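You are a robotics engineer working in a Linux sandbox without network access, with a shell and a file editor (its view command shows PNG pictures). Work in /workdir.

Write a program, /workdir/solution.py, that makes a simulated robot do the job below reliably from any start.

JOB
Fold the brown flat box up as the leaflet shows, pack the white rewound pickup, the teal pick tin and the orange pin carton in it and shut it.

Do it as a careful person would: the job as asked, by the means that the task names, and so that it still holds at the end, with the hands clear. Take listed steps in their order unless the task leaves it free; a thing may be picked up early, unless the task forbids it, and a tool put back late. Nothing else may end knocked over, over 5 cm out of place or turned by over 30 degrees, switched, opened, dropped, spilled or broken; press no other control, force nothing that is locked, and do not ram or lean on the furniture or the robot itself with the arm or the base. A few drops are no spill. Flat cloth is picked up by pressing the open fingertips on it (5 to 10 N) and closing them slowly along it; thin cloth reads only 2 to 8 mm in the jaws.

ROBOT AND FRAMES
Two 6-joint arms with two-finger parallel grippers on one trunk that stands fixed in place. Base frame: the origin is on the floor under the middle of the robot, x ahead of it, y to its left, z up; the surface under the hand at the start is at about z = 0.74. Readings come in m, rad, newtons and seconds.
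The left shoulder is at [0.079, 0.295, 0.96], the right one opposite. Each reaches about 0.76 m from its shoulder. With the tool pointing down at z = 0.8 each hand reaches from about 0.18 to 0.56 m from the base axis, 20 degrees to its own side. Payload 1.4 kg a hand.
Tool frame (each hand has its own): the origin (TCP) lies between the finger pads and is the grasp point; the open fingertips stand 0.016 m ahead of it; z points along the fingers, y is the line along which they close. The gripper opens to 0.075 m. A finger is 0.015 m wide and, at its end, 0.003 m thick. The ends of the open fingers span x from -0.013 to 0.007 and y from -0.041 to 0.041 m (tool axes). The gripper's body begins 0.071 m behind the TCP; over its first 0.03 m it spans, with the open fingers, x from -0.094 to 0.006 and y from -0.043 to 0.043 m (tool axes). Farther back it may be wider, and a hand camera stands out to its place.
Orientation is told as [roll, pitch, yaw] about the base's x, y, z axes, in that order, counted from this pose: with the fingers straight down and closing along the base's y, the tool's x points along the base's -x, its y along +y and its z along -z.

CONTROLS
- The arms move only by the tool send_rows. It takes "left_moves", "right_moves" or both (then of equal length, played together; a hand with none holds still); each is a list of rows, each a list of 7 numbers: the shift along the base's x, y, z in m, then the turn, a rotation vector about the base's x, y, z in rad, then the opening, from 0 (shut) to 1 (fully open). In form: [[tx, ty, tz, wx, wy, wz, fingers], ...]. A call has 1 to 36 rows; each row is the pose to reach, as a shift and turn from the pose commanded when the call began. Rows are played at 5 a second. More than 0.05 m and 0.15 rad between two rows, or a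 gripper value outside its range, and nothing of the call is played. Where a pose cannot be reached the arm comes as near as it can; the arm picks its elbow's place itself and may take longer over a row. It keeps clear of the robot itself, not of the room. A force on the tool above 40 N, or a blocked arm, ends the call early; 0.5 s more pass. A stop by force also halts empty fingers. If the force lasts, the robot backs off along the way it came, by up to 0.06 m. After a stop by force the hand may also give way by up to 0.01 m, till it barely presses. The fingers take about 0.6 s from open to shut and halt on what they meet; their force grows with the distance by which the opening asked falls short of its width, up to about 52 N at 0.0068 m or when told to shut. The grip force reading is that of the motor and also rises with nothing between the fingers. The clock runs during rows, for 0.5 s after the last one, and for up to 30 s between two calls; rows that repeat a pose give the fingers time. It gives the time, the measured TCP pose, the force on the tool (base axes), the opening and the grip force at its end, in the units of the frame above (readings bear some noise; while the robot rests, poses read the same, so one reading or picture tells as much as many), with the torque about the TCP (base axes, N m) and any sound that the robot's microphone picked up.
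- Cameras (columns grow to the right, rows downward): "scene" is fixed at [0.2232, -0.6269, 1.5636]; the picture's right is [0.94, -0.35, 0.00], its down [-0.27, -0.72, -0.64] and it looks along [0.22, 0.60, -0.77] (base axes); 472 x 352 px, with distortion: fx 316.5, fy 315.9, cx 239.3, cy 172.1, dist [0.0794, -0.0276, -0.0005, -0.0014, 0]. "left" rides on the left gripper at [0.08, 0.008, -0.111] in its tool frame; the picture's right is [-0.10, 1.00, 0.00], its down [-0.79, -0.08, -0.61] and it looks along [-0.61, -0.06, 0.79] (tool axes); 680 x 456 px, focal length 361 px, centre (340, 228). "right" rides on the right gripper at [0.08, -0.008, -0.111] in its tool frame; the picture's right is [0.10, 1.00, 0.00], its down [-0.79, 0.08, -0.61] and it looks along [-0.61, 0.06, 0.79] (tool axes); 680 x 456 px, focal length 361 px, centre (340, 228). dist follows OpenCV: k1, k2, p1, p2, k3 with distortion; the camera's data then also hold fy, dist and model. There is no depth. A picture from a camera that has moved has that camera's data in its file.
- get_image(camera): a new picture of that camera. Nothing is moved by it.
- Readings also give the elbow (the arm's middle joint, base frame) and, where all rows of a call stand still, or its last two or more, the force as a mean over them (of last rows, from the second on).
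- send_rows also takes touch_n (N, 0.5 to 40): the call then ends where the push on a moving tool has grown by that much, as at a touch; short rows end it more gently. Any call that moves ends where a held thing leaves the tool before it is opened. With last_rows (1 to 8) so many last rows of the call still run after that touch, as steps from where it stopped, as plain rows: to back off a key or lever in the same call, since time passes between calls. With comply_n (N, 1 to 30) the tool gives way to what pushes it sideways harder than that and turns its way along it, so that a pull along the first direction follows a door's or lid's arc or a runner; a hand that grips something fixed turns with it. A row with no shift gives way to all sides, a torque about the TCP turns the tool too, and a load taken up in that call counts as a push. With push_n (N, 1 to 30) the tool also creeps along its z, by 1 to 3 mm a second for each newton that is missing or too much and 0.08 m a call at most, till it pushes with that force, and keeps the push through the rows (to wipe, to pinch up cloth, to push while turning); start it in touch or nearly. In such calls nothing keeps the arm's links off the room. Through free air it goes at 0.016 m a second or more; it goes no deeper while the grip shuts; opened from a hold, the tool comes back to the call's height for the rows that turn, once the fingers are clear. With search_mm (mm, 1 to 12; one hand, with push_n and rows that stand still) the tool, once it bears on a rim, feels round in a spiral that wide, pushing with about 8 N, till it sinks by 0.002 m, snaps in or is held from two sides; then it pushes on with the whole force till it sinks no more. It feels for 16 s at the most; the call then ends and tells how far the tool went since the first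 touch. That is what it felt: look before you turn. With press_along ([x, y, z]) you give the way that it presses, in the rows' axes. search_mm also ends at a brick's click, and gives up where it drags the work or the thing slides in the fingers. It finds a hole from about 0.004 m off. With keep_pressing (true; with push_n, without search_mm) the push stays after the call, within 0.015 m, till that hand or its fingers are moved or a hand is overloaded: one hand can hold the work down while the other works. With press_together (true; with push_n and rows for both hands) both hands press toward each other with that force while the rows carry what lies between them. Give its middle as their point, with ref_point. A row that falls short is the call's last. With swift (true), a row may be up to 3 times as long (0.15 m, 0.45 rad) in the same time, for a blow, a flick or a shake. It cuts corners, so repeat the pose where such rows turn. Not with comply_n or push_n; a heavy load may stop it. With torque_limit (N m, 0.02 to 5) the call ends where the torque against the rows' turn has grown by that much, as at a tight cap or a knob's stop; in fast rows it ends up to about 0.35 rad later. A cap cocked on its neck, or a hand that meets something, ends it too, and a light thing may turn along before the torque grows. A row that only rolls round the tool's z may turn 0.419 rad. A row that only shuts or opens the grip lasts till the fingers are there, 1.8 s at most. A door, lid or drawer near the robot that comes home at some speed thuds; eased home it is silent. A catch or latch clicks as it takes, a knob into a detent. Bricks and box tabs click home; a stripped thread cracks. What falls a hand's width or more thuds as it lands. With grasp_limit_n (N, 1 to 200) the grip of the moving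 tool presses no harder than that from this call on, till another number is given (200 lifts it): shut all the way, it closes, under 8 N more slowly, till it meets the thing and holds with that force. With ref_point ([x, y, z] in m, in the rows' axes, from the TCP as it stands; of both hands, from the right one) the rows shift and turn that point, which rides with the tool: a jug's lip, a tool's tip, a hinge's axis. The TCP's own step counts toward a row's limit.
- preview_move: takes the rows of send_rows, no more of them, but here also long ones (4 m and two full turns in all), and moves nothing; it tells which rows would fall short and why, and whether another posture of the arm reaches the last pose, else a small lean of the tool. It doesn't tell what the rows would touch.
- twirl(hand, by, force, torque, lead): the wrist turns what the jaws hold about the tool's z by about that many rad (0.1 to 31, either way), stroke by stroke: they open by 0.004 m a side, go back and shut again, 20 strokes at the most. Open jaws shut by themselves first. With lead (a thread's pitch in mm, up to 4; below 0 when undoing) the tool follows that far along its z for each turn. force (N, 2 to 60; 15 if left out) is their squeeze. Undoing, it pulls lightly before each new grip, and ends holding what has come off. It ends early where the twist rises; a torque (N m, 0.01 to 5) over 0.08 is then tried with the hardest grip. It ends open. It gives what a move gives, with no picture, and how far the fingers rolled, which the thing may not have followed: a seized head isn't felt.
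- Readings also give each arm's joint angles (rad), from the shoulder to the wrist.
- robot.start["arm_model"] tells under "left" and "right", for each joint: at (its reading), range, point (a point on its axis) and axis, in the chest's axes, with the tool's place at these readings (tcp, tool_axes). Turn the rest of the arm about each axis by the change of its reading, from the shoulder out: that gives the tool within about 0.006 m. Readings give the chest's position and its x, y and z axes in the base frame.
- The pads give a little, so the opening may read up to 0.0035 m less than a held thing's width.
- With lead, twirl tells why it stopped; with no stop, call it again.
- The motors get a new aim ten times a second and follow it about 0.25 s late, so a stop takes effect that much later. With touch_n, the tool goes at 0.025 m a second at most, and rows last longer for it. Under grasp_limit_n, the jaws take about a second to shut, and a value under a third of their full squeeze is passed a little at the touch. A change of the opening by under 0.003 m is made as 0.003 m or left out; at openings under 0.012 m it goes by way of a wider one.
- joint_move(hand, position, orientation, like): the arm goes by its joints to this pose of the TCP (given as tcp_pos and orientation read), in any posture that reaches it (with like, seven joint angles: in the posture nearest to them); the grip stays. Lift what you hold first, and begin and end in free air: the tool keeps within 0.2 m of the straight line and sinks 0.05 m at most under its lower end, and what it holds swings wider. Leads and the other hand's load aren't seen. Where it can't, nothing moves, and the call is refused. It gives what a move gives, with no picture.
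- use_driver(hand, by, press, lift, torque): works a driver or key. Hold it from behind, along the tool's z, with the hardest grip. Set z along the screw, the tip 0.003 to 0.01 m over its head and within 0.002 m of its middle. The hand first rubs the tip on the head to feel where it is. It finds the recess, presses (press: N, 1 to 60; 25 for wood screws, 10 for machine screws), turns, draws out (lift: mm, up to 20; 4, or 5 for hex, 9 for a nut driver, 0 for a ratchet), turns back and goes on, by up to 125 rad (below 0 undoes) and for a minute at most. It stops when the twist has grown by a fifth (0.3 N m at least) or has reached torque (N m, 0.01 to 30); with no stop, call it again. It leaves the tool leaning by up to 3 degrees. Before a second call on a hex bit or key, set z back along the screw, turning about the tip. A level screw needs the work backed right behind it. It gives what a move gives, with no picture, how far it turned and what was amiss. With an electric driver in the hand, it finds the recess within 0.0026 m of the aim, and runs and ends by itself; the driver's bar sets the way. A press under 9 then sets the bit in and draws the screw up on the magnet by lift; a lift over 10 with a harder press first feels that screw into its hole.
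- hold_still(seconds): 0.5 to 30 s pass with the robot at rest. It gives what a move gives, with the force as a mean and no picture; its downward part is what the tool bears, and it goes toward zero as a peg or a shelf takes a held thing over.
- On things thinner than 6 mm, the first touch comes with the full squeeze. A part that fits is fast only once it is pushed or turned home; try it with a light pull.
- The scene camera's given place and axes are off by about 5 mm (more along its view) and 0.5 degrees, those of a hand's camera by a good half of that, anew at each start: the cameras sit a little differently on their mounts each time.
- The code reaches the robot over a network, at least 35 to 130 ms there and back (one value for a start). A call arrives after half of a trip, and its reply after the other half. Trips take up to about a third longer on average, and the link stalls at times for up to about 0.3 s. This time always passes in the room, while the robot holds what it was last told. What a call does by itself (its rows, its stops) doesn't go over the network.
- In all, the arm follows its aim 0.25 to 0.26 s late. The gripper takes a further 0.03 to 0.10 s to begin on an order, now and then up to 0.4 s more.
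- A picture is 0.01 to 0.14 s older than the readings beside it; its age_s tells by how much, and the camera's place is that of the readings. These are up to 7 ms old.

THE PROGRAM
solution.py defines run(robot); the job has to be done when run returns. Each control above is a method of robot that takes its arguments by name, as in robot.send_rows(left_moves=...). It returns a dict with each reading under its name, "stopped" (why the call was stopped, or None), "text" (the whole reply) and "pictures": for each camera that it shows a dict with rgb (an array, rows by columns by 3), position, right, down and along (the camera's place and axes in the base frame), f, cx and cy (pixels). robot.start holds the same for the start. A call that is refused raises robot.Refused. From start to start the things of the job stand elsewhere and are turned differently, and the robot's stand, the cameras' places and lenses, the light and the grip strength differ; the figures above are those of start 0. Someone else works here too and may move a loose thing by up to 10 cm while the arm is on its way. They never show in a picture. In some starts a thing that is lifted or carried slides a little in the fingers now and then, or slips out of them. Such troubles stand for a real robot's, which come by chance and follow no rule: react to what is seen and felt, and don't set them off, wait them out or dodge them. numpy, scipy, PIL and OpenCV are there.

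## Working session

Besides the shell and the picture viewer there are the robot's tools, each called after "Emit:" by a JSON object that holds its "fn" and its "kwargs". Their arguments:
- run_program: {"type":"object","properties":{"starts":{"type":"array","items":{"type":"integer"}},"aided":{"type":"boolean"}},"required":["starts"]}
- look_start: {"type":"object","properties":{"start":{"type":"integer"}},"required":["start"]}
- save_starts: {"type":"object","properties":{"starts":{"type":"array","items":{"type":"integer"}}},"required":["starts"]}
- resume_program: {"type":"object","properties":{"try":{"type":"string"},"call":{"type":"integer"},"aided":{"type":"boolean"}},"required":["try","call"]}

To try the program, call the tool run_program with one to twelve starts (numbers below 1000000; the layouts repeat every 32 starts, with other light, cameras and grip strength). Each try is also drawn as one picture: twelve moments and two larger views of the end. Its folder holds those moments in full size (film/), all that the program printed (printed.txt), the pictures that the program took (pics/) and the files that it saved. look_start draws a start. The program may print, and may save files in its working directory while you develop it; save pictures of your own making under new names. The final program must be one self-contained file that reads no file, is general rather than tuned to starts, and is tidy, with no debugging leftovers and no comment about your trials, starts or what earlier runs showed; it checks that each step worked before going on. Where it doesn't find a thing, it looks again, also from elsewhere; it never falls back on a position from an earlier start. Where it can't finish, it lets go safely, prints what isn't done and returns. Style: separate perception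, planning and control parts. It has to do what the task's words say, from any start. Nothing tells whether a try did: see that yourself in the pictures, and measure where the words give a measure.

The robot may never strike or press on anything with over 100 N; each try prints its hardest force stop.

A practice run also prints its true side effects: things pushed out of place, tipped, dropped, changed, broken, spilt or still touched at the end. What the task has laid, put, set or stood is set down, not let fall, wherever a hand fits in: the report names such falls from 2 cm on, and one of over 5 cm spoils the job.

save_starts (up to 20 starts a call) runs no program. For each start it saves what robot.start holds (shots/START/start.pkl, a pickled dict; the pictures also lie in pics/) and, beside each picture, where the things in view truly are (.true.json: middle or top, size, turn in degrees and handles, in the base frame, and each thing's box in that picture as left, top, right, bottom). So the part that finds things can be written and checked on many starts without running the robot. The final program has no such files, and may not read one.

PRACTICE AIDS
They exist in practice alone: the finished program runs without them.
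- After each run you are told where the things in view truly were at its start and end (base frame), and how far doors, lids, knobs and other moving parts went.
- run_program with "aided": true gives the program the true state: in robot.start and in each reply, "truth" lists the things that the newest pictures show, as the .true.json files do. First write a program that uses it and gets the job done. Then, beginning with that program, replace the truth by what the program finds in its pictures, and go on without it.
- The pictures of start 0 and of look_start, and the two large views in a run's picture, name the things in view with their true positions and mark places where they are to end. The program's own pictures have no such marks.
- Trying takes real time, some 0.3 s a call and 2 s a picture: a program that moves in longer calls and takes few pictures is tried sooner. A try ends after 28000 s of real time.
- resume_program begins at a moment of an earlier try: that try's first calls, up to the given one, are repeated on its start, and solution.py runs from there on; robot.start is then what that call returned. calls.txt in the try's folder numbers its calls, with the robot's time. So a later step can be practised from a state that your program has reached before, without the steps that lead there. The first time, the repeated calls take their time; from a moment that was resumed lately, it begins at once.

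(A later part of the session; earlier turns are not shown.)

```bash
cd /workdir/dev; cat p2_ctl.py h.py fake.py synth.py
```

```text
from p1_vis import *  # DEV
# ============================================================================
# Control
# ============================================================================

OPENING = 75 * MM
TIP = np.array([1.5, 0, 16]) * MM
LET_GO = "left the tool"


class GiveUp(Exception):
    """The job can't go on."""


class Arm:
    """One arm: what it was told, what it reads, and how its true pose differs from that."""

    WRIST_SAG = 0.012
    STIFFNESS = np.array([300.0, 200.0, 200.0, 17.0, 13.3, 11.5])
    FRICTION = np.array([1.0, 1.0, 0.8, 0.07, 0.03, 0.05])

    def __init__(self, start, hand):
        self.hand = hand
        self.chain = Chain(start, hand)
        self.offsets = np.zeros(6)
        self.mount = np.zeros(6)
        self.grip = min(1.0, start[hand + "_width"] / OPENING)
        self.update(start)
        self.told = self.read
        self.aim, self.effort = self.read, np.zeros(3)

    def update(self, reply):
        orientation = Rotation.from_euler("xyz", reply[self.hand + "_orientation"]).as_matrix()
        self.read = pose(reply[self.hand + "_tcp_pos"], orientation @ TOOL_DOWN)
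        self.joints = self.chain.solve(self.read, np.array(reply[self.hand + "_joint angles"])[Chain.JOINTS])[0]
        self.width = reply[self.hand + "_width"]
        self.force = np.array(reply[self.hand + "_force"])

    def bend(self, joints, offsets=None):
        """By how much the true joint angles exceed the read ones."""
        tool, points, axes = self.chain.links(joints)
        weight = apply(tool, [-0.04, 0, -0.13])
        sag = np.zeros(6)
        sag[3] = self.WRIST_SAG * axes[3] @ np.cross(weight - points[3], -12 * Z)
        return (self.offsets if offsets is None else offsets) + sag

    def true_tool(self, joints, offsets=None):
        return self.chain.forward(joints + self.bend(joints, offsets))

    def true_camera(self, shot, offsets=None, mount=None):
        on_tool = inverse(self.chain.forward(shot.joints)) @ shot.told
        return nudged(self.true_tool(shot.joints, offsets) @ on_tool, self.mount if mount is None else mount)

    @property
    def tool(self):
        """Where the tool truly is."""
        return self.true_tool(self.joints)

    @property
    def way(self):
        """The waypoint that it was last given."""
        return Way(self.aim, self.grip * OPENING, self.effort)

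    def levers(self, joints):
        """The torque in each joint for a force at the fingertips."""
        tool, points, axes = self.chain.links(joints)
        return np.cross(axes, apply(tool, TIP) - points)

    @property
    def push(self):
        """The force with which the fingertips push, judged by how far the joints trail their aims."""
        torques = (self.chain.solve(self.told, self.joints)[0] - self.joints) * self.STIFFNESS
        return np.linalg.lstsq(self.levers(self.joints) / self.FRICTION[:, None], torques / self.FRICTION, None)[0]

    def order_for(self, goal, effort, joints):
        """The pose to tell so that the tool pushes with an effort at a true pose.

        Also gives the joint angles there, and by how much the arm falls short of it.
        """
        bend = self.bend(joints)
        true, miss = self.chain.solve(goal, joints + bend)
        joints = true - self.bend(true - bend)
        told = joints + self.levers(joints) @ effort / self.STIFFNESS
        return self.chain.forward(told), joints, miss + max(0.0, -self.chain.margin(told)) * 0.2


class Rig:
    """The two arms and the cameras."""

    def __init__(self, robot):
        self.robot = robot
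        self.arms = {hand: Arm(robot.start, hand) for hand in HANDS}
        self.reply = robot.start
        self.heard = []

    def take(self, reply):
        self.reply = reply
        for arm in self.arms.values():
            arm.update(reply)
        self.heard += [line for line in reply["text"].splitlines() if "sound" in line or "click" in line]

    def shot_of(self, camera, picture):
        if camera not in self.arms:
            return Shot(picture)
        shot = Shot(picture, camera, self.arms[camera].joints)
        shot.camera = self.arms[camera].true_camera(shot)
        shot.hide_gripper(self.arms[camera].read, self.arms[camera].width)
        return shot

    def look(self, camera):
        return self.shot_of(camera, self.robot.get_image(camera=camera)["pictures"][camera])

    def wait(self, seconds=0.5):
        self.take(self.robot.hold_still(seconds=seconds))

    def move(self, step=0.03, swing=0.12, rest=0, limits=None, retries=3, **paths):
        """Takes the hands through lists of waypoints, in step with each other. Gives why it was stopped, or None.

        Card that slides out of the jaws stops a call too; the move then goes on, up to so many retries.
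        """
        now = {hand: self.arms[hand].way for hand in paths}
        pushing = {hand: [arm.way] for hand, arm in self.arms.items() if arm.effort.any()}
        rows = {hand: [] for hand in paths}
        for index in range(max(map(len, paths.values()))):
            goals = {hand: path[index].after(now[hand]) if index < len(path) else now[hand]
                     for hand, path in paths.items()}
            count = max(now[hand].rows_to(goals[hand], step, swing) for hand in paths)
            for hand in paths:
                rows[hand] += [now[hand].toward(goals[hand], k / count) for k in range(1, count + 1)]
            now = goals
        rows = {hand: ways + ways[-1:] * rest for hand, ways in rows.items()}
        orders = {hand: self.orders(hand, ways) for hand, ways in rows.items()}
        for first in range(0, len(next(iter(orders.values()))), 36):
            stopped, row = self.send({hand: order[first:first + 36] for hand, order in orders.items()}, limits or {})
            if stopped and LET_GO in stopped and retries:
                print("   resumed", first + row)  # DEV
                left_over = {hand: ways[first + row:] for hand, ways in rows.items()}
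                return self.move(step, swing, 0, limits, retries - 1, **{**pushing, **left_over})
            if stopped:
                return stopped
        return None

    def orders(self, hand, ways):
        arm, joints, result = self.arms[hand], self.arms[hand].joints, []
        for way in ways:
            order, joints, miss = arm.order_for(way.pose, way.effort, joints)
            if miss > 0.004:
                raise GiveUp(f"the {hand} arm can't reach {np.round(way.pose[:3, 3], 3)}")
            result.append((order, way))
        return result

    def send(self, orders, limits):
        moves = {}
        for hand, order in orders.items():
            told = self.arms[hand].told
            moves[hand + "_moves"] = [[*map(float, goal[:3, 3] - told[:3, 3]),
                                       *map(float, turn_vector(goal[:3, :3] @ told[:3, :3].T)),
                                       float(np.clip(way.width / OPENING, 0, 1))] for goal, way in order]
        reply = self.robot.send_rows(**moves, **limits)
        self.take(reply)
        stopped = reply["stopped"]
        named = re.search(r"row (\d+)", stopped or "")
        for hand, order in orders.items():
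            arm = self.arms[hand]
            row = min(int(named[1]), len(order)) - 1 if named else len(order) - 1
            arm.told, way = order[row]
            arm.aim, arm.grip, arm.effort = way.pose, way.width / OPENING, way.effort
        if stopped:
            for arm in self.arms.values():
                arm.told, arm.aim, arm.effort = arm.read, arm.tool, np.zeros(3)
        return stopped, row


class Way:
    """A waypoint: the tool's true pose, its opening and the force that it pushes with. None keeps a value."""

    def __init__(self, pose=None, width=None, effort=(0.0, 0.0, 0.0)):
        self.pose, self.width, self.effort = pose, width, np.array(effort, float)

    def after(self, last):
        return Way(last.pose if self.pose is None else self.pose, last.width if self.width is None else self.width,
                   self.effort)

    def toward(self, goal, share):
        return Way(blend(self.pose, goal.pose, share), self.width + share * (goal.width - self.width),
                   self.effort + share * (goal.effort - self.effort))

    def rows_to(self, goal, step, swing):
        force = np.linalg.norm(goal.effort - self.effort)
        shift = np.linalg.norm(goal.pose[:3, 3] - self.pose[:3, 3])
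        angle = np.linalg.norm(turn_vector(goal.pose[:3, :3] @ self.pose[:3, :3].T))
        return int(np.ceil(max(1, shift / step + force / 15, force / 4, angle / swing + force / 8,
                               abs(goal.width - self.width) / (0.35 * OPENING)) - 1e-3))


def hand_pose(tip, yaw=0.0, lean=(0.0, 0.0), finger=0.0):
    """The tool's pose with a fingertip at a point.

    The hand is turned by yaw, and then its top leans over by the vector lean (rad) about that fingertip.
    finger is the tip's place along the closing line.
    """
    rotation = turn(np.cross(Z, [*lean, 0.0])) @ turn(yaw * Z) @ TOOL_DOWN
    return pose(np.asarray(tip) - rotation @ (TIP + finger * Y), rotation)


def calibrate(rig, fits):
    """Fits both arms' joint offsets and camera mounts to views of the blank, and gives the blank's pose."""
    guess = fits[0].box
    start = np.array([*guess[:2, 3], yaw_of(guess)])
    prior = np.r_[[0.015, 0.015, 0.03, 0.06, 0.06, 0.06], [0.005] * 3, [0.0025] * 3]
    slack = np.diag(np.r_[[0.003] * 3, [0.0007] * 3] ** 2)
    weights = [np.linalg.cholesky(np.linalg.inv(np.linalg.inv(fit.information) + slack)).T for fit in fits]

    def split(x):
        return {hand: x[12 * i:12 * i + 12] * prior for i, hand in enumerate(HANDS)}, on_table(*(start + 0.02 * x[24:]))

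    def residuals(x):
        errors, box = split(x)
        result = [x[:24]]
        for fit, weight in zip(fits, weights):
            error = errors[fit.shot.hand]
            seen = rig.arms[fit.shot.hand].true_camera(fit.shot, error[:6], error[6:]) @ fit.view
            gap = inverse(box) @ seen
            result.append(weight @ np.r_[turn_vector(gap[:3, :3]), gap[:3, 3]])
        return np.concatenate(result)

    solution = least_squares(residuals, np.zeros(27), loss="soft_l1", f_scale=2.0, max_nfev=20)
    errors, box = split(solution.x)
    for hand, error in errors.items():
        arm = rig.arms[hand]
        arm.offsets, arm.mount = error[:6], error[6:]
        arm.aim = arm.true_tool(arm.chain.solve(arm.told, arm.joints)[0])
    return box, np.abs(solution.fun[24:]).reshape(-1, 6).max(1)


"""experiment harness"""
from p2_ctl import *
import pickle,os,time,sys
np.set_printoptions(precision=1,suppress=True,linewidth=220)
SIGN={'left':1,'right':-1}
class Log:
    def __init__(s,robot): s.r=robot; s.start=robot.start; s.Refused=robot.Refused; s.log=[('start',{},robot.start)]; s.n=0; s.truth={}; s.eat(robot.start)
    def eat(s,o):
        s.fresh={t['name'].replace('brown flat box','').strip():t for t in o.get('truth') or []}; s.truth.update(s.fresh)
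    def __getattr__(s,n):
        def f(**k):
            o=getattr(s.r,n)(**k); s.log.append((n,k,o)); s.n+=1; s.eat(o); return o
        return f
    def save(s): pickle.dump(s.log,open('log.pkl','wb'))
SHORT={'left side':'LS','right side':'RS','left front ear':'lfe','right front ear':'rfe','left back ear':'lbe','right back ear':'rbe','front wall':'FW','wall top':'top','inner wall':'IW','back wall':'BW','lid':'lid','lid flap':'flap','left lid wing':'lw','right lid wing':'rw'}
HIDE=set()
def ck(rig,name,**extra):
    pickle.dump(dict(n=rig.robot.n,arms=rig.arms,extra=extra),open(f'ck_{name}.pkl','wb')); print(f'CK {name} call {rig.robot.n}')
def restore(robot,run,name):
    d=pickle.load(open(f'/workdir/runs/{run}/ck_{name}.pkl','rb')); rig=Rig.__new__(Rig); rig.robot=robot; rig.arms=d['arms']; rig.heard=[]; rig.reply=robot.start; robot.n=d['n']
    for a in rig.arms.values():
        if not hasattr(a,'effort'): a.effort=np.zeros(3); a.aim=a.true_tool(a.chain.solve(a.told,a.joints)[0])
    return rig,d['extra']
def rep(rig,B,tag='',hands=HANDS):
    f=rig.robot.fresh; s=f'[{rig.robot.n}] {tag}: '+' '.join(f"{v}={f[k]['now']:.0f}" for k,v in SHORT.items() if k in f and abs(f[k]['now'])>.5 and v not in HIDE)
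    if '' in f: b=f['']; s+=f" box{(np.array(b['centre'])*1000).round().astype(int).tolist()} {b['yaw']:.0f} t{b['tilt']}"
    for h in hands:
        a=rig.arms[h]; s+=f" |{h[0]} tip{(apply(inverse(B)@a.tool,TIP)*1000).round(1).tolist()} P{(a.push@B[:3,:3]).round(1).tolist()} w{a.width*1000:.0f}"
    if rig.reply['stopped']: s+=' STOP '+rig.reply['stopped']
    if rig.heard: s+=' '+str(rig.heard); rig.heard=[]
    print(s)
def park(h): return hand_pose((.27,SIGN[h]*.33,.96),-SIGN[h]*.3)
def views(h,c):
    s=SIGN[h]
    return [hand_pose((c[0]-.03,c[1]+s*.10,.89),-s*.9,(0,s*.15)),hand_pose((c[0]-.07,c[1]+s*.03,.92),0),hand_pose((c[0]-.06,c[1]+s*.03,.87),-s*.3,(-.35,0)),hand_pose((c[0]-.04,c[1]-s*.04,.87),s*.7,(0,s*.3))]
def hp(B,tip,yaw=0,lean=(0,0),finger=0):
    """box frame, mm & degrees; yaw 0 = slanted edge toward lid"""
    return B@hand_pose(np.array(tip)*MM,(yaw+90)*DEG,np.array(lean)*DEG,finger*MM)
def W(B,tip,yaw=0,lean=(0,0),f=(0,0,0),w=0,finger=0):
    return Way(hp(B,tip,yaw,lean,finger),None if w is None else w*MM,B[:3,:3]@np.array(f,float))
def main(go):
    def run(robot):
        robot=Log(robot)
        try: go(robot)
        except GiveUp as e: print('GIVEUP',e)
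        finally: robot.save()
    return run
NAMES={'left side':'left side','right side':'right side','left front ear':'left front ear','right front ear':'right front ear','left back ear':'left back ear','right back ear':'right back ear','front':'front wall','top':'wall top','inner':'inner wall','back':'back wall','lid':'lid','flap':'lid flap','left wing':'left lid wing','right wing':'right lid wing'}
def true_angles(robot): return {k:robot.truth[v]['now']*DEG for k,v in NAMES.items() if v in robot.truth}
def refit(rig,h,B,angles,loose,spread=(.02,.02,.04,.005,.005,.002)):
    s=rig.look(h); f=BoxFit(s,B,{k:v*DEG for k,v in angles.items()},np.array(spread),{k:v*DEG for k,v in loose.items()},spans=(20,14,9,6,4,3))
    t=rig.robot.truth['']; Bn=on_table(*f.box[:2,3],yaw_of(f.box))
    print(f'  fit n{f.count} s{f.share:.2f}',(f.box[:3,3]*1000).round(1),round(yaw_of(f.box)/DEG,1),'true',t['centre'],t['yaw'],{k:round(f.angles[k]/DEG) for k in loose})
    return Bn,f
def devjob(robot,run=None,name=None):
    import p4_run
    class J(p4_run.Job):
        def note(s,tag,*hands): rep(s.rig,s.box,f"{s.rig.reply.get('time',0):.0f}s {tag}",hands)
        def ck(s,name): ck(s.rig,name,B=s.box,state={k:v for k,v in s.__dict__.items() if k!='rig'})
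    j=J(robot)
    if run:
        j.rig,e=restore(robot,run,name); j.__dict__.update(e.get('state',{})); j.box=e['B']
    return j

def truebox(robot):
    t=robot.truth['']; return on_table(t['centre'][0],t['centre'][1],t['yaw']*DEG)

FRONT_DONE={'left side':90,'right side':90,'left front ear':90,'right front ear':90,'left back ear':84,'right back ear':84,'front':89.5,'top':81,'inner':98}

def logged_shots(run,ckname='cal'):
    log=pickle.load(open(f'/workdir/runs/{run}/log.pkl','rb')); d=pickle.load(open(f'/workdir/runs/{run}/ck_{ckname}.pkl','rb'))
    rig=Rig.__new__(Rig); rig.arms=d['arms']; rig.heard=[]; out=[]
    for n,k,o in log[1:]:
        if n=='get_image':
            if k['camera']!='scene': out.append(rig.shot_of(k['camera'],o['pictures'][k['camera']]))
        elif 'left_tcp_pos' in o: rig.take(o)
    return rig,out,d['extra']['B']
"""offline robot that tracks its aims perfectly; checks reach and clearances"""
from synth import *
import p4_run
class FakeRig(Rig):
    def __init__(s,start):
        s.arms={h:Arm(start,h) for h in HANDS}; s.heard=[]; s.t=0; s.worst={}; s.reply={'stopped':None}; s.job=None
        for a in s.arms.values(): a.aim=a.tool
    def wait(s,seconds=.5): s.t+=seconds
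    def look(s,c): return None
    def send(s,orders,limits):
        n=len(next(iter(orders.values()))); s.t+=n*.2+.7; j=s.job
        if limits.get('grasp_limit_n')==22: s.heard=['click click']
        if j: lay=j.layout; bp=box_points(j.angles,4); tree=cKDTree(apply(j.box,bp))
        for i in range(n):
            for h,o in orders.items():
                a=s.arms[h]; told,way=o[i]
                if np.linalg.norm(told[:3,3]-a.told[:3,3])>.05: s.worst['ROW']=-1
                if np.linalg.norm(turn_vector(told[:3,:3]@a.told[:3,:3].T))>.15: s.worst['TURN']=-1
                a.joints=a.order_for(way.pose,way.effort,a.joints)[1]; a.told=told; a.aim=way.pose; a.grip=way.width/OPENING; a.effort=way.effort; a.width=way.width
                s.low(h[0]+'sl',a.chain.slack(way.pose)*1000+8)
                if j:
                    P=hand_points(a.width); s.low(h[0]+'room',lay.room(way.pose[None],P)[0]*1000+6)
                    s.low(h[0]+'body',tree.query(apply(way.pose,P[P[:,2]<-.045]),distance_upper_bound=.03)[0].min()*1000)
            P={h:apply(a.aim,hand_points(a.grip*OPENING)) for h,a in s.arms.items()}
            s.low('hands',cKDTree(P['left']).query(P['right'],distance_upper_bound=.03)[0].min()*1000)
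        return None,n-1
    def low(s,k,v): s.worst[k]=min(s.worst.get(k,99),v)
def fakejob(k):
    st=pickle.load(open(f'/workdir/shots/{k}/start.pkl','rb')); lay,B=synth(k)
    class J(p4_run.Job):
        def __init__(s): s.rig=FakeRig(st); s.chains=lay.chains; s.box=B; s.angles={}; s.lines=[]; s.table=lay.table; s.items={n:tpose(L[k][f]) for n,f in FULL.items()}; s.packed={}
        def survey(s): s.rig.move(**{h:[parked(h)] for h in HANDS}); s.rig.worst={}; s.rig.t=40; s.rig.job=s
        def locate(s,*a,**k): pass
        def spot(s,*a): return True
        def ck(s,n): s.note(n); s.lines.append('\n   '+n) if s.lines and s.lines[-1][0]!='\n' else 0
        def carry(s,goal,hand): s.lines.append(f'>{hand[0]}{fmt(goal)}'); super().carry(goal,hand)
        def note(s,tag,*h):
            bad={k:round(v) for k,v in s.rig.worst.items() if v<8}; s.rig.worst={}
            if tag in('picked','over None') or tag[:5]=='drawn': bad={k:v for k,v in bad.items() if k[1:] not in('room','body')}
            if bad: s.lines.append(f'{tag}/{h[0][0] if h else ""}{bad}'.replace("'",''))
    return J()
if __name__=='__main__':
    import io,contextlib
    p4_run.sight=lambda *a:[]
    for k in map(int,sys.argv[1:]):
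        j=fakejob(k)
        with contextlib.redirect_stdout(io.StringIO()):
            try:
                j.begin()
                while j.stages: j.next_stage()
            except GiveUp as e: j.lines.append(f'GIVEUP {e} at {j.stages[0]}')
        print(k,round(j.rig.t),' '.join(l for l in j.lines if l[0]!='\n'),flush=True)
from h import *
from p3_job import *
L=pickle.load(open('/workdir/tmp/layouts.pkl','rb')); O=pickle.load(open('/workdir/tmp/offsets.pkl','rb'))
O.update({2:(.458,-.279),8:(.258,-.229),12:(.358,-.279),14:(.458,-.429),17:(.358,-.379),18:(.458,-.329),23:(.358,-.379),27:(.458,-.429),30:(.358,-.329)})
FULL={'pickup':'white rewound pickup','tin':'teal pick tin','carton':'orange pin carton'}
def tpose(t): return on_table(*t['centre'][:2],t['yaw']*DEG)
def synth(k):
    st=pickle.load(open(f'/workdir/shots/{k}/start.pkl','rb')); xv,yv=O[k]
    T=Table.__new__(Table); xs,ys=np.meshgrid(np.arange(225)*T.CELL,np.arange(300)*T.CELL-.6,indexing='ij'); T.edge=xv-.148; T.ground=np.dstack([xs,ys,0*xs+.74])
    T.taken=((xs>xv+.29)|(ys>yv+.625+.085)|((ys<yv+.029)&(xs>xv-.026)&(xs<xv+.18)))&(xs>T.edge+.02)
    return Layout({h:Chain(st,h) for h in HANDS},T,{n:tpose(L[k][f]) for n,f in FULL.items()}),tpose(L[k]['brown flat box'])
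def fmt(B): return f'({B[0,3]*1000:.0f},{B[1,3]*1000:.0f},{yaw_of(B)/DEG:.0f})'
```

```bash
cd /workdir/dev; cat p3_job.py
```

```text
from p2_ctl import *  # DEV
# ============================================================================
# Planning: hand paths in the box's frame, in mm, degrees and newtons
# ============================================================================

SIDE_OF = {"left": -1, "right": 1}
OTHER = {"left": "right", "right": "left"}
SHUT_FINGERS = finger_edges()
UPRIGHT = 91.0


def cos_sin(degrees):
    return np.cos(degrees * DEG), np.sin(degrees * DEG)


def parked(hand):
    side = SIDE_OF[hand]
    return Way(hand_pose((0.29, -side * 0.32, 0.94), side * 0.3), 0.0)


def within_reach(chain, view, resort):
    """The pose nearest to a view, on the way to a comfortable one, that the arm reaches."""
    poses = [blend(view, resort, share) for share in np.arange(0, 1.01, 0.05)]
    return poses[int(np.argmax(chain.slack(np.array(poses)) > 0.015))]


def survey_views(chain, hand, centre):
    """Views of the blank and of the table round it, in postures that differ in every joint."""
    out = -SIDE_OF[hand]
    x, y = np.clip(centre[0], 0.35, 0.47), centre[1]
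    views = [hand_pose((x - 0.07, y + out * 0.03, 0.92)),
             hand_pose((x - 0.06, y + out * 0.03, 0.87), -out * 0.3, (-0.35, 0)),
             hand_pose((x - 0.04, y - out * 0.04, 0.87), out * 0.7, (0, out * 0.3)),
             hand_pose((x - 0.03, y + out * 0.10, 0.89), -out * 0.9, (0, out * 0.15)),
             hand_pose((x - 0.10, y + out * 0.19, 0.92), -out * 0.1, (0.3, 0))]
    return [Way(within_reach(chain, view, hand_pose((0.33, out * 0.2, 0.9))), 0.0) for view in views]


class Site:
    """The box's place, with an extra lean of the hand toward its shoulder for a longer reach."""

    def __init__(self, box, ease=(0.0, 0.0)):
        self.box, self.ease = box, np.array(ease, float)

    def way(self, tip, heading=0.0, lean=(0.0, 0.0), effort=(0.0, 0.0, 0.0), width=0.0, finger=0.0, tilt=0.0):
        """A waypoint for a fingertip. At heading 0 the fingers' slanted edges face the lid.

        After its lean, the hand's top is tilted toward the box's front.
        """
        tip = np.array(tip) * MM
        hand = about(tip, tilt * DEG * X) @ hand_pose(tip, (heading + 90) * DEG, (self.ease + lean) * DEG, finger * MM)
        return Way(self.box @ hand, width * MM, self.box[:3, :3] @ np.array(effort, float))

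    def tip_of(self, arm, finger=0.0):
        return apply(inverse(self.box) @ arm.tool, TIP + finger * MM * Y) / MM

    def against(self, name, angles, spot, heading=0.0, lean=(0.0, 0.0), push=0.0, gap=0.0):
        """The shut fingers on a panel's outer face, with their tips over a spot of the flat blank."""
        frame = panel_frames({key: angle * DEG for key, angle in angles.items()})[name]
        tip, inward = apply(frame, np.array([*spot, 0.0]) * MM) / MM, frame[:3, 2]
        fingers = apply(self.way(tip, heading, lean).pose, SHUT_FINGERS)
        shift = min(outer_gap(name, self.box @ frame, fingers) / MM, 0.0) - gap
        return self.way(tip + shift * inward, heading, lean, push * inward)


def raised(way, height):
    return Way(pose(height * MM * Z) @ way.pose, way.width)


def steps(first, last, size):
    return np.linspace(first, last, int(round(abs(last - first) / size)) + 1)


class Hold:
    """The other hand's shut fingers, which press the box on the mat and lean away from the working hand."""

    SPOTS = {  # step: spot, force, heading, lean outward and forward
        "side": ((50, 0, 2), 20, 0, (20, 0)),
        "front ear": ((55, 140, 2), 12, 0, (20, -10)),
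        "back ear": ((55, -10, 2), 12, 0, (20, 0)),
        "catch": ((25, 5, 2), 22, 30, (25, 0)),
        "roll": ((40, 16, 2), 18, 32, (25, 0)),
        "wing": ((50, 150, 2), 20, 0, (20, -22)),
        "shut": ((89, -54, 46), 16, -45, (33, -12)),
    }

    def __init__(self, site, hand, step):
        (x, y, self.level), self.force, heading, lean = self.SPOTS[step]
        side = SIDE_OF[hand]
        self.site, self.hand, self.spot = site, hand, np.array([side * x, y])
        self.heading, self.lean = side * heading, (side * lean[0], lean[1])

    def over(self, height, shift=(0.0, 0.0)):
        return self.site.way((*(self.spot + shift), height), self.heading, self.lean)

    def down(self, counter=(0.0, 0.0)):
        return self.site.way((*self.spot, self.level), self.heading, self.lean, (*counter, -self.force))


class Flap:
    """A side or a wing that lies flat, to be folded up and over by one hand's shut fingers."""

    KINDS = {  # hinge, depth, the crease's moment, the angle at which the catch ends, the peak, the usual lean
        "side": ((96.5, 0), 43.4, 180, 42, 160, 0),
        "wing": ((92, 163), 35.5, 220, 54, 166, -22),
    }

    def __init__(self, site, hand, kind):
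        hinge, self.depth, self.moment, self.catch, self.peak, lean = self.KINDS[kind]
        self.site, self.lean = site, np.array([0, lean])
        self.hinge, self.inward = np.array([SIDE_OF[hand] * hinge[0], hinge[1], 1.5]), -SIDE_OF[hand] * X

    def way(self, ahead, up, lean=0.0, effort=(0.0, 0.0)):
        return self.site.way(self.hinge + ahead * self.inward + up * Z, 0.0, self.lean - lean * self.inward[:2],
                             effort[0] * self.inward + effort[1] * Z)

    def place_of(self, arm):
        offset = self.site.tip_of(arm) - self.hinge
        return offset @ self.inward, offset[2]

    def beside(self, up, down_force=0.0):
        return self.way(-self.depth - 8, up, 0, (0, -down_force))

    def slide_in(self, up, press):
        """Along the mat against the free edge."""
        return [self.beside(up, 3), self.way(-self.depth - 2, up, 0, (3, -4)),
                self.way(-self.depth + 3, up, 0, (press, -6))]

    def caught(self, start, angle, press):
        """The free edge sticks to the fingertips by friction and goes with them along its arc."""
        c, s = cos_sin(angle)
        lift = self.moment / self.depth * min(1.0, angle / 20)
        return self.way(start[0] + self.depth * (1 - c), start[1] + self.depth * s, 0,
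                        (press * c + lift * s, lift * c - press * s))

    def on_edge(self, angle, press, share=1.0, lean=28.0, above_tip=8.0):
        """The free edge rests on the leaning fingers' face, pressed toward the hinge so that it doesn't slip."""
        (c, s), (lean_c, lean_s) = cos_sin(angle), cos_sin(lean)
        half, lift = 2.5 + 0.16 * above_tip, share * self.moment / self.depth
        return self.way(-self.depth * c - 1.5 * s + above_tip * lean_s - half * lean_c,
                        self.depth * s - 1.5 * c - above_tip * lean_c - half * lean_s,
                        lean, (lift * s + press * c, lift * c - press * s))

    def on_face(self, angle, push=0.0):
        """The fingertips push on the outer face."""
        c, s = cos_sin(angle)
        lean, radius = np.interp(angle, [80, 110], [28, 10]), self.depth - 9
        stand_off = 1.5 + 2.5 * abs(cos_sin(angle + lean - 90)[0])
        return self.way(-radius * c - stand_off * s, radius * s - stand_off * c, lean, (push * s, push * c))

    def hook_and_turn(self):
        """From the end of the catch: let go, get under the edge that stays raised, and take it past upright."""
        push = 0.65 * self.moment / (self.depth - 9)
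        return ([self.way(-self.depth - 7, 0.6 * self.depth), self.way(-self.depth - 10, 4, 28), self.on_edge(16, 0, 0)]
                + [self.on_edge(angle, np.interp(angle, [20, 65], [6, 0])) for angle in steps(20, 75, 7)]
                + [self.on_face(angle, push) for angle in steps(80, 130, 12)])

    def let_back(self):
        return [self.on_face(angle) for angle in steps(self.peak - 10, 70, 20)] + [self.way(-25, 75, 20)]


def ear_way(site, hand, stroke, angle, push=0.0):
    """The shut fingers low on a standing ear, leaning away from it so that they don't tilt the side.

    The wrist can't follow a front ear in one go, so that takes a first and a second stroke.
    """
    side, end = SIDE_OF[hand], stroke.split()[0]
    if end == "back":
        heading, lean = 0.0, (side * np.interp(angle, [60, 120], [24, -4]), 0.0)
    else:
        c, s = cos_sin(max(angle, 0))
        heading = -side * np.clip(angle, 0, 40) if stroke == "front first" else side * min(180 - angle, 130)
        slope = 20 if stroke == "front first" else np.interp(angle, [20, 50, 90], [30, 18, 14])
        lean = (side * slope * c, -slope * s)
    return site.against(f"{hand} {end} ear", {f"{hand} side": 88, f"{hand} {end} ear": angle},
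                        (side * 108, 91 if end == "back" else -92), heading, lean, push)


class Front:
    """The front wall with its top and the inner wall, which are raised together and then rolled in."""

    HINGE, MOMENT, CATCH = -56.6, 330.0, -138.0

    def __init__(self, site, hand):
        self.site, self.side = site, SIDE_OF[hand]

    def by_edge(self, x, y, z, lean=3.0, press=0.0, effort=(0.0, 0.0)):
        return self.site.way((self.side * x, y, z), -10 * self.side, (self.side * lean, 0), (-self.side * press, *effort))

    def beside(self, up, down_force=0.0):
        return self.by_edge(101, self.CATCH, up, effort=(0, -down_force))

    def slide_in(self, up, press):
        return [self.beside(up, 4), self.by_edge(94, self.CATCH, up, 3, 3, (0, -5)),
                self.by_edge(91, self.CATCH, up, 3, press, (0, -7))]

    def caught(self, start, angle, press, away=0.0):
        """The inner wall's side edge sticks to the fingers' upright face by friction."""
        c, s = cos_sin(angle)
        radius = self.HINGE - start[1] + 5
        lift = self.MOMENT / radius * min(1.0, angle / 15) * (press > 0)
        return self.by_edge(abs(start[0]) + away, self.HINGE + 5 - (radius - min(1.5, angle / 13)) * c,
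                            start[2] + radius * s, 14, press, (lift * s, lift * c))

    def behind(self, y, z, effort=(0.0, 0.0), width=0.0):
        """The jaws across the wall, with the tip of the finger that is nearer to the lid at a point."""
        return self.site.way((self.side * 36, y, z), self.side * 90, (self.side * 20, 0), (0, *effort), width,
                             -self.side * width / 2)

    def pushed_up(self, angle, push=0.0):
        c, s = cos_sin(angle)
        return self.behind(self.HINGE - 91 * c - 1.5 * s - 4.7, 91 * s - 1.5 * c - 12, (push * s, push * c))

    def rolled(self, roll, push, slack=None):
        """A fingertip on the inner wall's face. With slack, the other finger is that far from the front wall."""
        top = min(max(roll / 2, roll - 12), 90)
        frame = panel_frames({"front": 91 * DEG, "top": top * DEG, "inner": (roll - top) * DEG})["inner"]
        _, y, z = apply(frame, np.array([0, -139.5, 0]) * MM) / MM
        y -= 2.5 * np.clip((100 - roll) / 20, 0, 1)
        effort = push * frame[1:3, 2] * (np.clip((90 - roll) / 30, 0, 1), 1)
        return self.behind(y, z, effort, 0.0 if slack is None else max(0.0, y + 58.1 + slack))

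    def astride(self, z, width, down_force=0.0):
        return self.behind(-53.2 + width / 2, z, (0, -down_force), width)


def clamp_way(site, hand, height, width, down_force=0.0):
    """The jaws across the finished front wall, near the hand's own end of it."""
    side = SIDE_OF[hand]
    return site.way((side * 62, -53.2, height), side * 90, (side * 28, 0), (0, 0, -down_force), width)


def carrying_way(site, hand, height, width):
    """The jaws across the standing side that is at the hand's own end of the box."""
    return site.way((SIDE_OF[hand] * 96.5, 8, height), width=width)


def ready_way(box, hand):
    """Beside the box and well above it, from where the hand can go to any step."""
    return Site(box).way((SIDE_OF[hand] * 190, -20, 125), 0, (SIDE_OF[hand] * 15, -8))


def folded(name, point, **angles):
    """Where a point of the flat blank goes when the given folds are made."""
    return apply(panel_frames({key: angle * DEG for key, angle in angles.items()})[name], np.array(point) * MM) / MM


def backed_off(way, distance):
    return Way(way.pose @ pose(-distance * MM * Z), way.width, way.effort)


class Lid:
    """The back wall with the lid and its flap."""

    def __init__(self, site, hand):
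        self.site, self.side = site, SIDE_OF[hand]

    def by_wing(self, angle, width, lift=0.0, out=0.0):
        """The jaws across a standing wing, which pivots in them while it is carried round the back wall's foot."""
        c, s = cos_sin(angle)
        return backed_off(self.site.way(folded("lid", (self.side * 88, 165, 17), back=angle), 0, (-self.side * 8, 0),
                                        (0, -lift * s, lift * c), width, tilt=20 + 0.4 * angle), out)

    def by_flap(self, back, lid, flap, width, out=0.0):
        """The jaws on the flap's faces, coming in aslant from the hand's side."""
        tip = folded("flap", (self.side * 42, 211, 1.5), back=back, lid=lid, flap=flap)
        return backed_off(self.site.way(tip, self.side * 90, (self.side * 40, 0), width=width,
                                        tilt=back + lid + flap - 90), out)

    def rear_finger(self, tip, tilt, width, effort=(0.0, 0.0, 0.0)):
        return self.site.way((self.side * 12, *tip[1:]), self.side * 90, (self.side * 22, 0), effort, width,
                             -self.side * width / 2, tilt)

    def pushed_over(self, back, lid, flap, push=0.0, gap=0.0):
        """The rear finger behind the lid, with the flap between the open jaws."""
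        slope = back + lid
        tilt = np.interp(slope, [45, 80, 115, 148], [22, 10, 10, -8])
        ridge, end = (folded(name, (0, y, 0), back=back, lid=lid, flap=flap) for name, y in (("lid", 202.6), ("flap", 238.2)))
        behind = np.array([0, *cos_sin(tilt)])
        tip = ridge - np.interp(slope, [100, 145], [16, 42]) * np.array([0, *cos_sin(max(slope, 90 + tilt))])
        tip += (max((end - tip) @ behind, 0.0) + gap) * behind
        c, s = cos_sin(slope)
        return self.rear_finger(tip, tilt, 75, (0, -push * s, push * c))

    def touched(self, arm):
        """The lid's angle and the spot on it, judged by the rear fingertip that rests there."""
        _, y, z = self.site.tip_of(arm, -self.side * arm.width / MM / 2) - folded("lid", (0, 99.8, 1.5), back=UPRIGHT)
        radius = np.hypot(y, z)
        return np.arctan2(z, y) / DEG + 1.5 / radius / DEG - UPRIGHT, 99.8 + radius

    def pressed(self, spot, lid, tilt, width, effort=(0.0, 0.0)):
        """The rear fingertip on a spot of the lid."""
        return self.rear_finger(folded("lid", (0, spot, 0), back=UPRIGHT, lid=lid), tilt, width, (0, *effort))

    def tucking(self, spot, lid, flap, inward):
        """The rear fingertip holds the lid down while the front one pushes the flap toward the inside."""
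        _, behind, above = (folded("flap", (0, 230.6, 0), back=UPRIGHT, lid=lid, flap=flap)
                            - folded("lid", (0, spot, 0), back=UPRIGHT, lid=lid))
        return self.pressed(spot, lid, -np.arctan2(above, -behind) / DEG, np.hypot(behind, above), (inward, -1.5))

    def lag(self, arm):
        """How far the hand is short of its aim toward the inside."""
        return (inverse(self.site.box)[:3, :3] @ (apply(arm.aim, TIP) - apply(arm.tool, TIP)))[1] / MM


def key_ways(step, site, hand):
    """The waypoints that bound what the working hand does in a step."""
    if step in Flap.KINDS:
        flap = Flap(site, hand, step)
        return [flap.beside(0), flap.way(-flap.depth - 10, 4, 28), flap.on_face(130), flap.on_face(flap.peak)]
    if step == "front ear":
        return ([ear_way(site, hand, "front first", angle) for angle in (-50, 10, 60)]
                + [ear_way(site, hand, "front second", angle) for angle in (20, 50, 90, 148)])
    if step == "back ear":
        return [ear_way(site, hand, "back", angle) for angle in (-50, 0, 60, 100, 143)]
    front, lid = Front(site, hand), Lid(site, hand)
    if step == "catch":
        return [front.beside(0), front.beside(60), front.caught((91, front.CATCH, 0), 0, 0)]
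    if step == "roll":
        return [front.pushed_up(33), front.pushed_up(60), front.rolled(50, 0), front.astride(20, 0)]
    if step == "back":
        return [lid.by_wing(0, 34), lid.by_wing(50, 0), lid.by_wing(102, 0), lid.by_flap(44, 0, 66, 54, 70),
                lid.by_flap(44, 0, 46, 54), lid.by_flap(34, 0, 120, 0)]
    if step == "shut":
        return [lid.pushed_over(41, 0, 68, gap=14), lid.pushed_over(90, 12, 68), lid.pushed_over(90, 56, 68),
                lid.tucking(165, 76, 118, 0), lid.pressed(165, 90, -7, 62)]
    return [carrying_way(site, hand, 22, 0)]


def holding_ways(step, site, hand):
    return [clamp_way(site, hand, 16, 0)] if step == "back" else [Hold(site, hand, step).down()]


class Role:
    """What one hand has to reach in a step, and the extra leans with which the step still works."""

    LEANS = {  # step: leans outward and toward the lid, and how much they bother
        "side": ([(0, lean) for lean in (0, -8, 8, -16, 16, -24, 24, -32)], 0.5),
        "wing": ([(0, lean) for lean in (0, -7, 8, -13, 16)], 0.7),
        "front ear": ([(0, 0), (0, -7), (0, 7), (7, 0), (0, -13), (7, -7)], 2.0),
        "back ear": ([(0, 0), (0, -7), (7, 0), (0, -13), (7, -7), (7, -14)], 2.0),
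        "catch": ([(0, lean) for lean in (0, 8, -8, 15, -15)], 1.5),
        "roll": ([(0, 0), (7, 0), (-7, 0)], 1.5),
        "carry": ([(0, lean) for lean in (0, -8, 8, -16, 16, -24, 24, -32)], 0.15),
        "hold": ([(out, lean) for out in (0, 9) for lean in (0, -8, 8, -16, 16, -24)], 0.25),
    }

    def __init__(self, step, hand, holding=False):
        leans, bother = self.LEANS.get("hold" if holding and step not in ("back", "shut") else step, ([(0, 0)], 0))
        self.hand, self.eases = hand, np.array(leans) * (SIDE_OF[hand], 1)
        self.bother = bother * dot(self.eases, self.eases) / 100
        ways = [(holding_ways if holding else key_ways)(step, Site(np.eye(4), ease), hand) for ease in self.eases]
        self.poses = np.array([[way.pose for way in some] for some in ways])
        points = np.concatenate([apply(way.pose, hand_points(way.width)) for way in ways[0]])
        outside = (np.abs(points[:, 0]) > 0.09) | (np.abs(points[:, 1] - 0.04) > 0.14)
        self.points = np.r_[[[0, 0, 0.1]], lowest_of(points[outside & (points[:, 2] < 0.13)], 12 * MM)]

    def costs(self, chains, boxes):
        """For each pose of the box and each lean, how awkward the role is."""
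        slack = chains[self.hand].slack(boxes[:, None, None] @ self.poses).min(-1)
        return self.bother + shortfall(slack, 12 * MM)

    def site(self, chains, *boxes):
        return Site(boxes[0], self.eases[self.costs(chains, np.array(boxes)).max(0).argmin()])


def shortfall(margin, wanted):
    return (np.maximum(wanted - margin, 0) / (4 * MM)) ** 2


def lowest_of(points, cell):
    points = points[points[:, 2].argsort()]
    return points[np.unique(np.round(points[:, :2] / cell), axis=0, return_index=True)[1]]


@lru_cache(None)
def roles_of(step, hand):
    """The working hand's role in a step, and the other hand's."""
    return (Role(step, hand),) if step == "carry" else (Role(step, hand), Role(step, OTHER[hand], True))


def box_points(angles, spacing):
    """Points all over the box's panels, in its frame."""
    frames, points = panel_frames({name: angle * DEG for name, angle in angles.items()}), []
    for name, panel in PANELS.items():
        low, high = panel.outline.min(0) / MM, panel.outline.max(0) / MM
        grid = block((*low, 1.5), (*high, 1.5), spacing)
        middle = panel.outline.mean(0)
        points.append(apply(frames[name], grid[within(middle + 1.001 * (panel.outline - middle), grid)]))
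    return np.concatenate(points)


class Layout:
    """What lies round the box, and where the box should lie so that the arms can do the steps to come."""

    ITEM_HEIGHT = 18 * MM
    CARRY_COST = 6.0

    def __init__(self, chains, table, items):
        self.chains, self.table = chains, table
        self.to_fixed = (distance_transform_edt(~table.taken) - distance_transform_edt(table.taken)) * table.CELL
        self.to_items = np.min([np.ones(table.taken.shape)] + [ITEMS[name].distance(apply(inverse(place), table.ground))
                                                              for name, place in items.items()], 0)

    def room(self, frames, points):
        """For each frame, how far its points stay from the items and from all else, which slopes up from its foot."""
        placed = frames[:, :3, :3] @ points.T + frames[:, :3, 3:]
        cells = tuple(np.moveaxis(self.table.cells(placed.swapaxes(1, 2)), -1, 0))
        over = placed[:, 2] - TABLE_Z - self.ITEM_HEIGHT
        return np.minimum(self.to_fixed[cells] + np.maximum(over, 0) / 2, np.maximum(self.to_items[cells], over)).min(1)

    def step_costs(self, boxes, steps, hand):
        return sum(role.costs(self.chains, boxes).min(1) + shortfall(self.room(boxes, role.points), 8 * MM)
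                   for step in steps for role in roles_of(step, hand))

    def better_hand(self, box, *steps):
        return min(HANDS, key=lambda hand: self.step_costs(box[None], steps, hand)[0])

    def lying_costs(self, boxes, outline):
        """The box has to lie clear of other things, with its whole floor on the table."""
        corners = boxes[:, 0] @ np.array([(96.5, -56.6, 0, 1000), (-96.5, -56.6, 0, 1000)]).T * MM
        return shortfall(corners.min(1) - self.table.edge, 2 * MM) + shortfall(self.room(boxes, outline), 13 * MM)

    def stage_costs(self, boxes, stages):
        """Each stage is some steps and the hands of which one is to do them. Later ones count less."""
        costs = [np.min([self.step_costs(boxes, steps, hand) for hand in hands], 0) for steps, hands in stages]
        return costs[0] + 0.5 * sum(np.minimum(cost, 2 * self.CARRY_COST) for cost in costs[1:])

    def carry_costs(self, box, boxes, hand):
        grip = roles_of("carry", hand)[0]
        way = np.linalg.norm(boxes[:, :2, 3] - box[:2, 3], axis=1) + 0.15 * np.linalg.norm(boxes[:, 0, :2] - box[0, :2], axis=1)
        return np.maximum(grip.costs(self.chains, boxes), grip.costs(self.chains, box[None])).min(1) + way / 0.04

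    def best_place(self, box, angles, stages, carriers):
        """The pose to take the box to and the hand that does it, or None if it lies well enough."""
        outline = lowest_of(box_points(angles, 10), 16 * MM)
        staying = (self.lying_costs(box[None], outline) + self.stage_costs(box[None], stages))[0]
        if staying < self.CARRY_COST:
            return None
        best = np.array([0.38, box[1, 3], -90 * DEG])
        for spacing, counts in (((0.02, 0.02, 10 * DEG), (6, 7, 5)), ((0.007, 0.007, 3 * DEG), (2, 2, 2))):
            grid = np.meshgrid(*[np.arange(-count, count + 1) for count in counts])
            places = best + np.stack(grid, -1).reshape(-1, 3) * spacing
            boxes = np.array([on_table(*place) for place in places])
            costs = self.lying_costs(boxes, outline)
            chosen = costs < max(25, np.sort(costs)[20])
            places, boxes = places[chosen], boxes[chosen]
            carrying = np.array([self.carry_costs(box, boxes, hand) for hand in carriers])
            costs = costs[chosen] + self.stage_costs(boxes, stages) + carrying.min(0) + self.CARRY_COST
            best = places[costs.argmin()]
        return (on_table(*best), carriers[carrying[:, costs.argmin()].argmin()]) if costs.min() < staying else None


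class Packing:
    """How a hand takes an item from where it lies to its own place in the box."""

    PLACES = {"carton": (-12, 5), "tin": (46, 4), "pickup": (-56, 6)}
    TIP_HEIGHT = 4 * MM
    PICK_PLAY, PUT_PLAY = 26 * MM, 8 * MM

    def __init__(self, layout, box, angles, name, packed):
        self.layout, self.box, self.name, self.item = layout, box, name, ITEMS[name]
        walls = box_points(angles, 3)
        others = [apply(place, ITEMS[other].surface()) for other, place in packed.items()]
        self.obstacles = cKDTree(np.concatenate([apply(box, walls[walls[:, 2] > 2 * CARD])] + others))
        self.slot = box @ pose((*np.array(self.PLACES[name]) * MM, CARD), turn(90 * DEG * Z))

    def grasps(self):
        """The ways to hold the item: how awkward each is, the opening, and the tool's poses that are alike."""
        round_item = self.item.length == self.item.width
        for across, width in [(0, self.item.width)] + [(90, self.item.length)] * (self.name == "carton"):
            for lean, cant in product((0, 10, 18, 26, 35, -10), (0, -7, 7)):
                tool = hand_pose(self.TIP_HEIGHT * Z, 0.0, (-lean * DEG, cant * DEG))
                turns = np.arange(across, 360, 20 if round_item else 180) * DEG
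                yield ((lean / 20) ** 2 + (cant / 4) ** 2 + across / 90, width * MM,
                       np.array([pose(rotation=turn(angle * Z)) @ tool for angle in turns]))

    def clearance(self, tools, points):
        placed = (tools[:, :3, :3] @ points.T + tools[:, :3, 3:]).swapaxes(1, 2)
        gaps = self.obstacles.query(placed, distance_upper_bound=20 * MM)[0].min(1) - CARD / 2
        return np.minimum(gaps, self.layout.room(tools, points))

    def pose_costs(self, hand, tools, width, wanted):
        chain = self.layout.chains[hand]
        costs = shortfall(np.minimum(chain.slack(tools), chain.slack(pose(60 * MM * Z) @ tools)), 12 * MM)
        reached = costs < 10
        points = hand_points(width)
        costs[reached] += 3 * shortfall(np.minimum(*(self.clearance(pose(height * MM * Z) @ tools[reached], points)
                                                     for height in (0, 45))), wanted)
        rest = ready_way(self.box, hand).pose[:3, 0]
        return np.where(reached, costs + 0.5 * (1 - tools[:, :3, 0] @ rest), np.inf)

    def route(self, hand, pick, put, width):
        """The lowest way from pick to put that is clear, or None."""
        side = SIDE_OF[hand]
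        beside = apply(self.box, np.array([side * 175, -10, 0]) * MM)
        load = apply(inverse(put) @ self.slot, self.item.surface())
        points = np.r_[hand_points(width), load]
        for (low, high), turned in product(((28, 58), (60, 60), (125, 125)), (0.5, 0.0, 1.0)):
            via = blend(pick, put, turned)
            via[:3, 3] += beside + (self.TIP_HEIGHT + high * MM) * Z - apply(via, TIP)
            poses = [pose(low * MM * Z) @ pick, via, pose((high * MM - CARD) * Z) @ put]
            tools = np.array([blend(a, b, share) for a, b in zip(poses, poses[1:]) for share in np.linspace(0, 1, 10)])
            if self.layout.chains[hand].slack(tools).min() > 0 and self.clearance(tools, points).min() > 6 * MM:
                return poses
        return None

    def plan(self, place):
        """The hand, the opening, the tool's poses at both ends and the route between them."""
        options = []
        for hand, (bother, width, tools) in product(HANDS, self.grasps()):
            picks, puts = place @ tools, self.slot @ tools
            pick_costs = self.pose_costs(hand, picks, min(width + self.PICK_PLAY, OPENING), 8 * MM)
            if np.isfinite(pick_costs).any():
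                put_costs = self.pose_costs(hand, puts, width + self.PUT_PLAY, 7 * MM)
                options += [(bother + pick_costs[i] + put_costs[k], hand, width, picks[i], puts[k])
                            for i in pick_costs.argsort()[:2] for k in put_costs.argsort()[:2]]
        for cost, hand, width, pick, put in sorted(options, key=lambda option: option[0])[:25]:
            route = self.route(hand, pick, put, width) if cost < 40 else None
            if route:
                self.cost = cost  # DEV
                return hand, width, pick, put, route
        raise GiveUp(f"no hand can take the {self.name} from where it lies")
```

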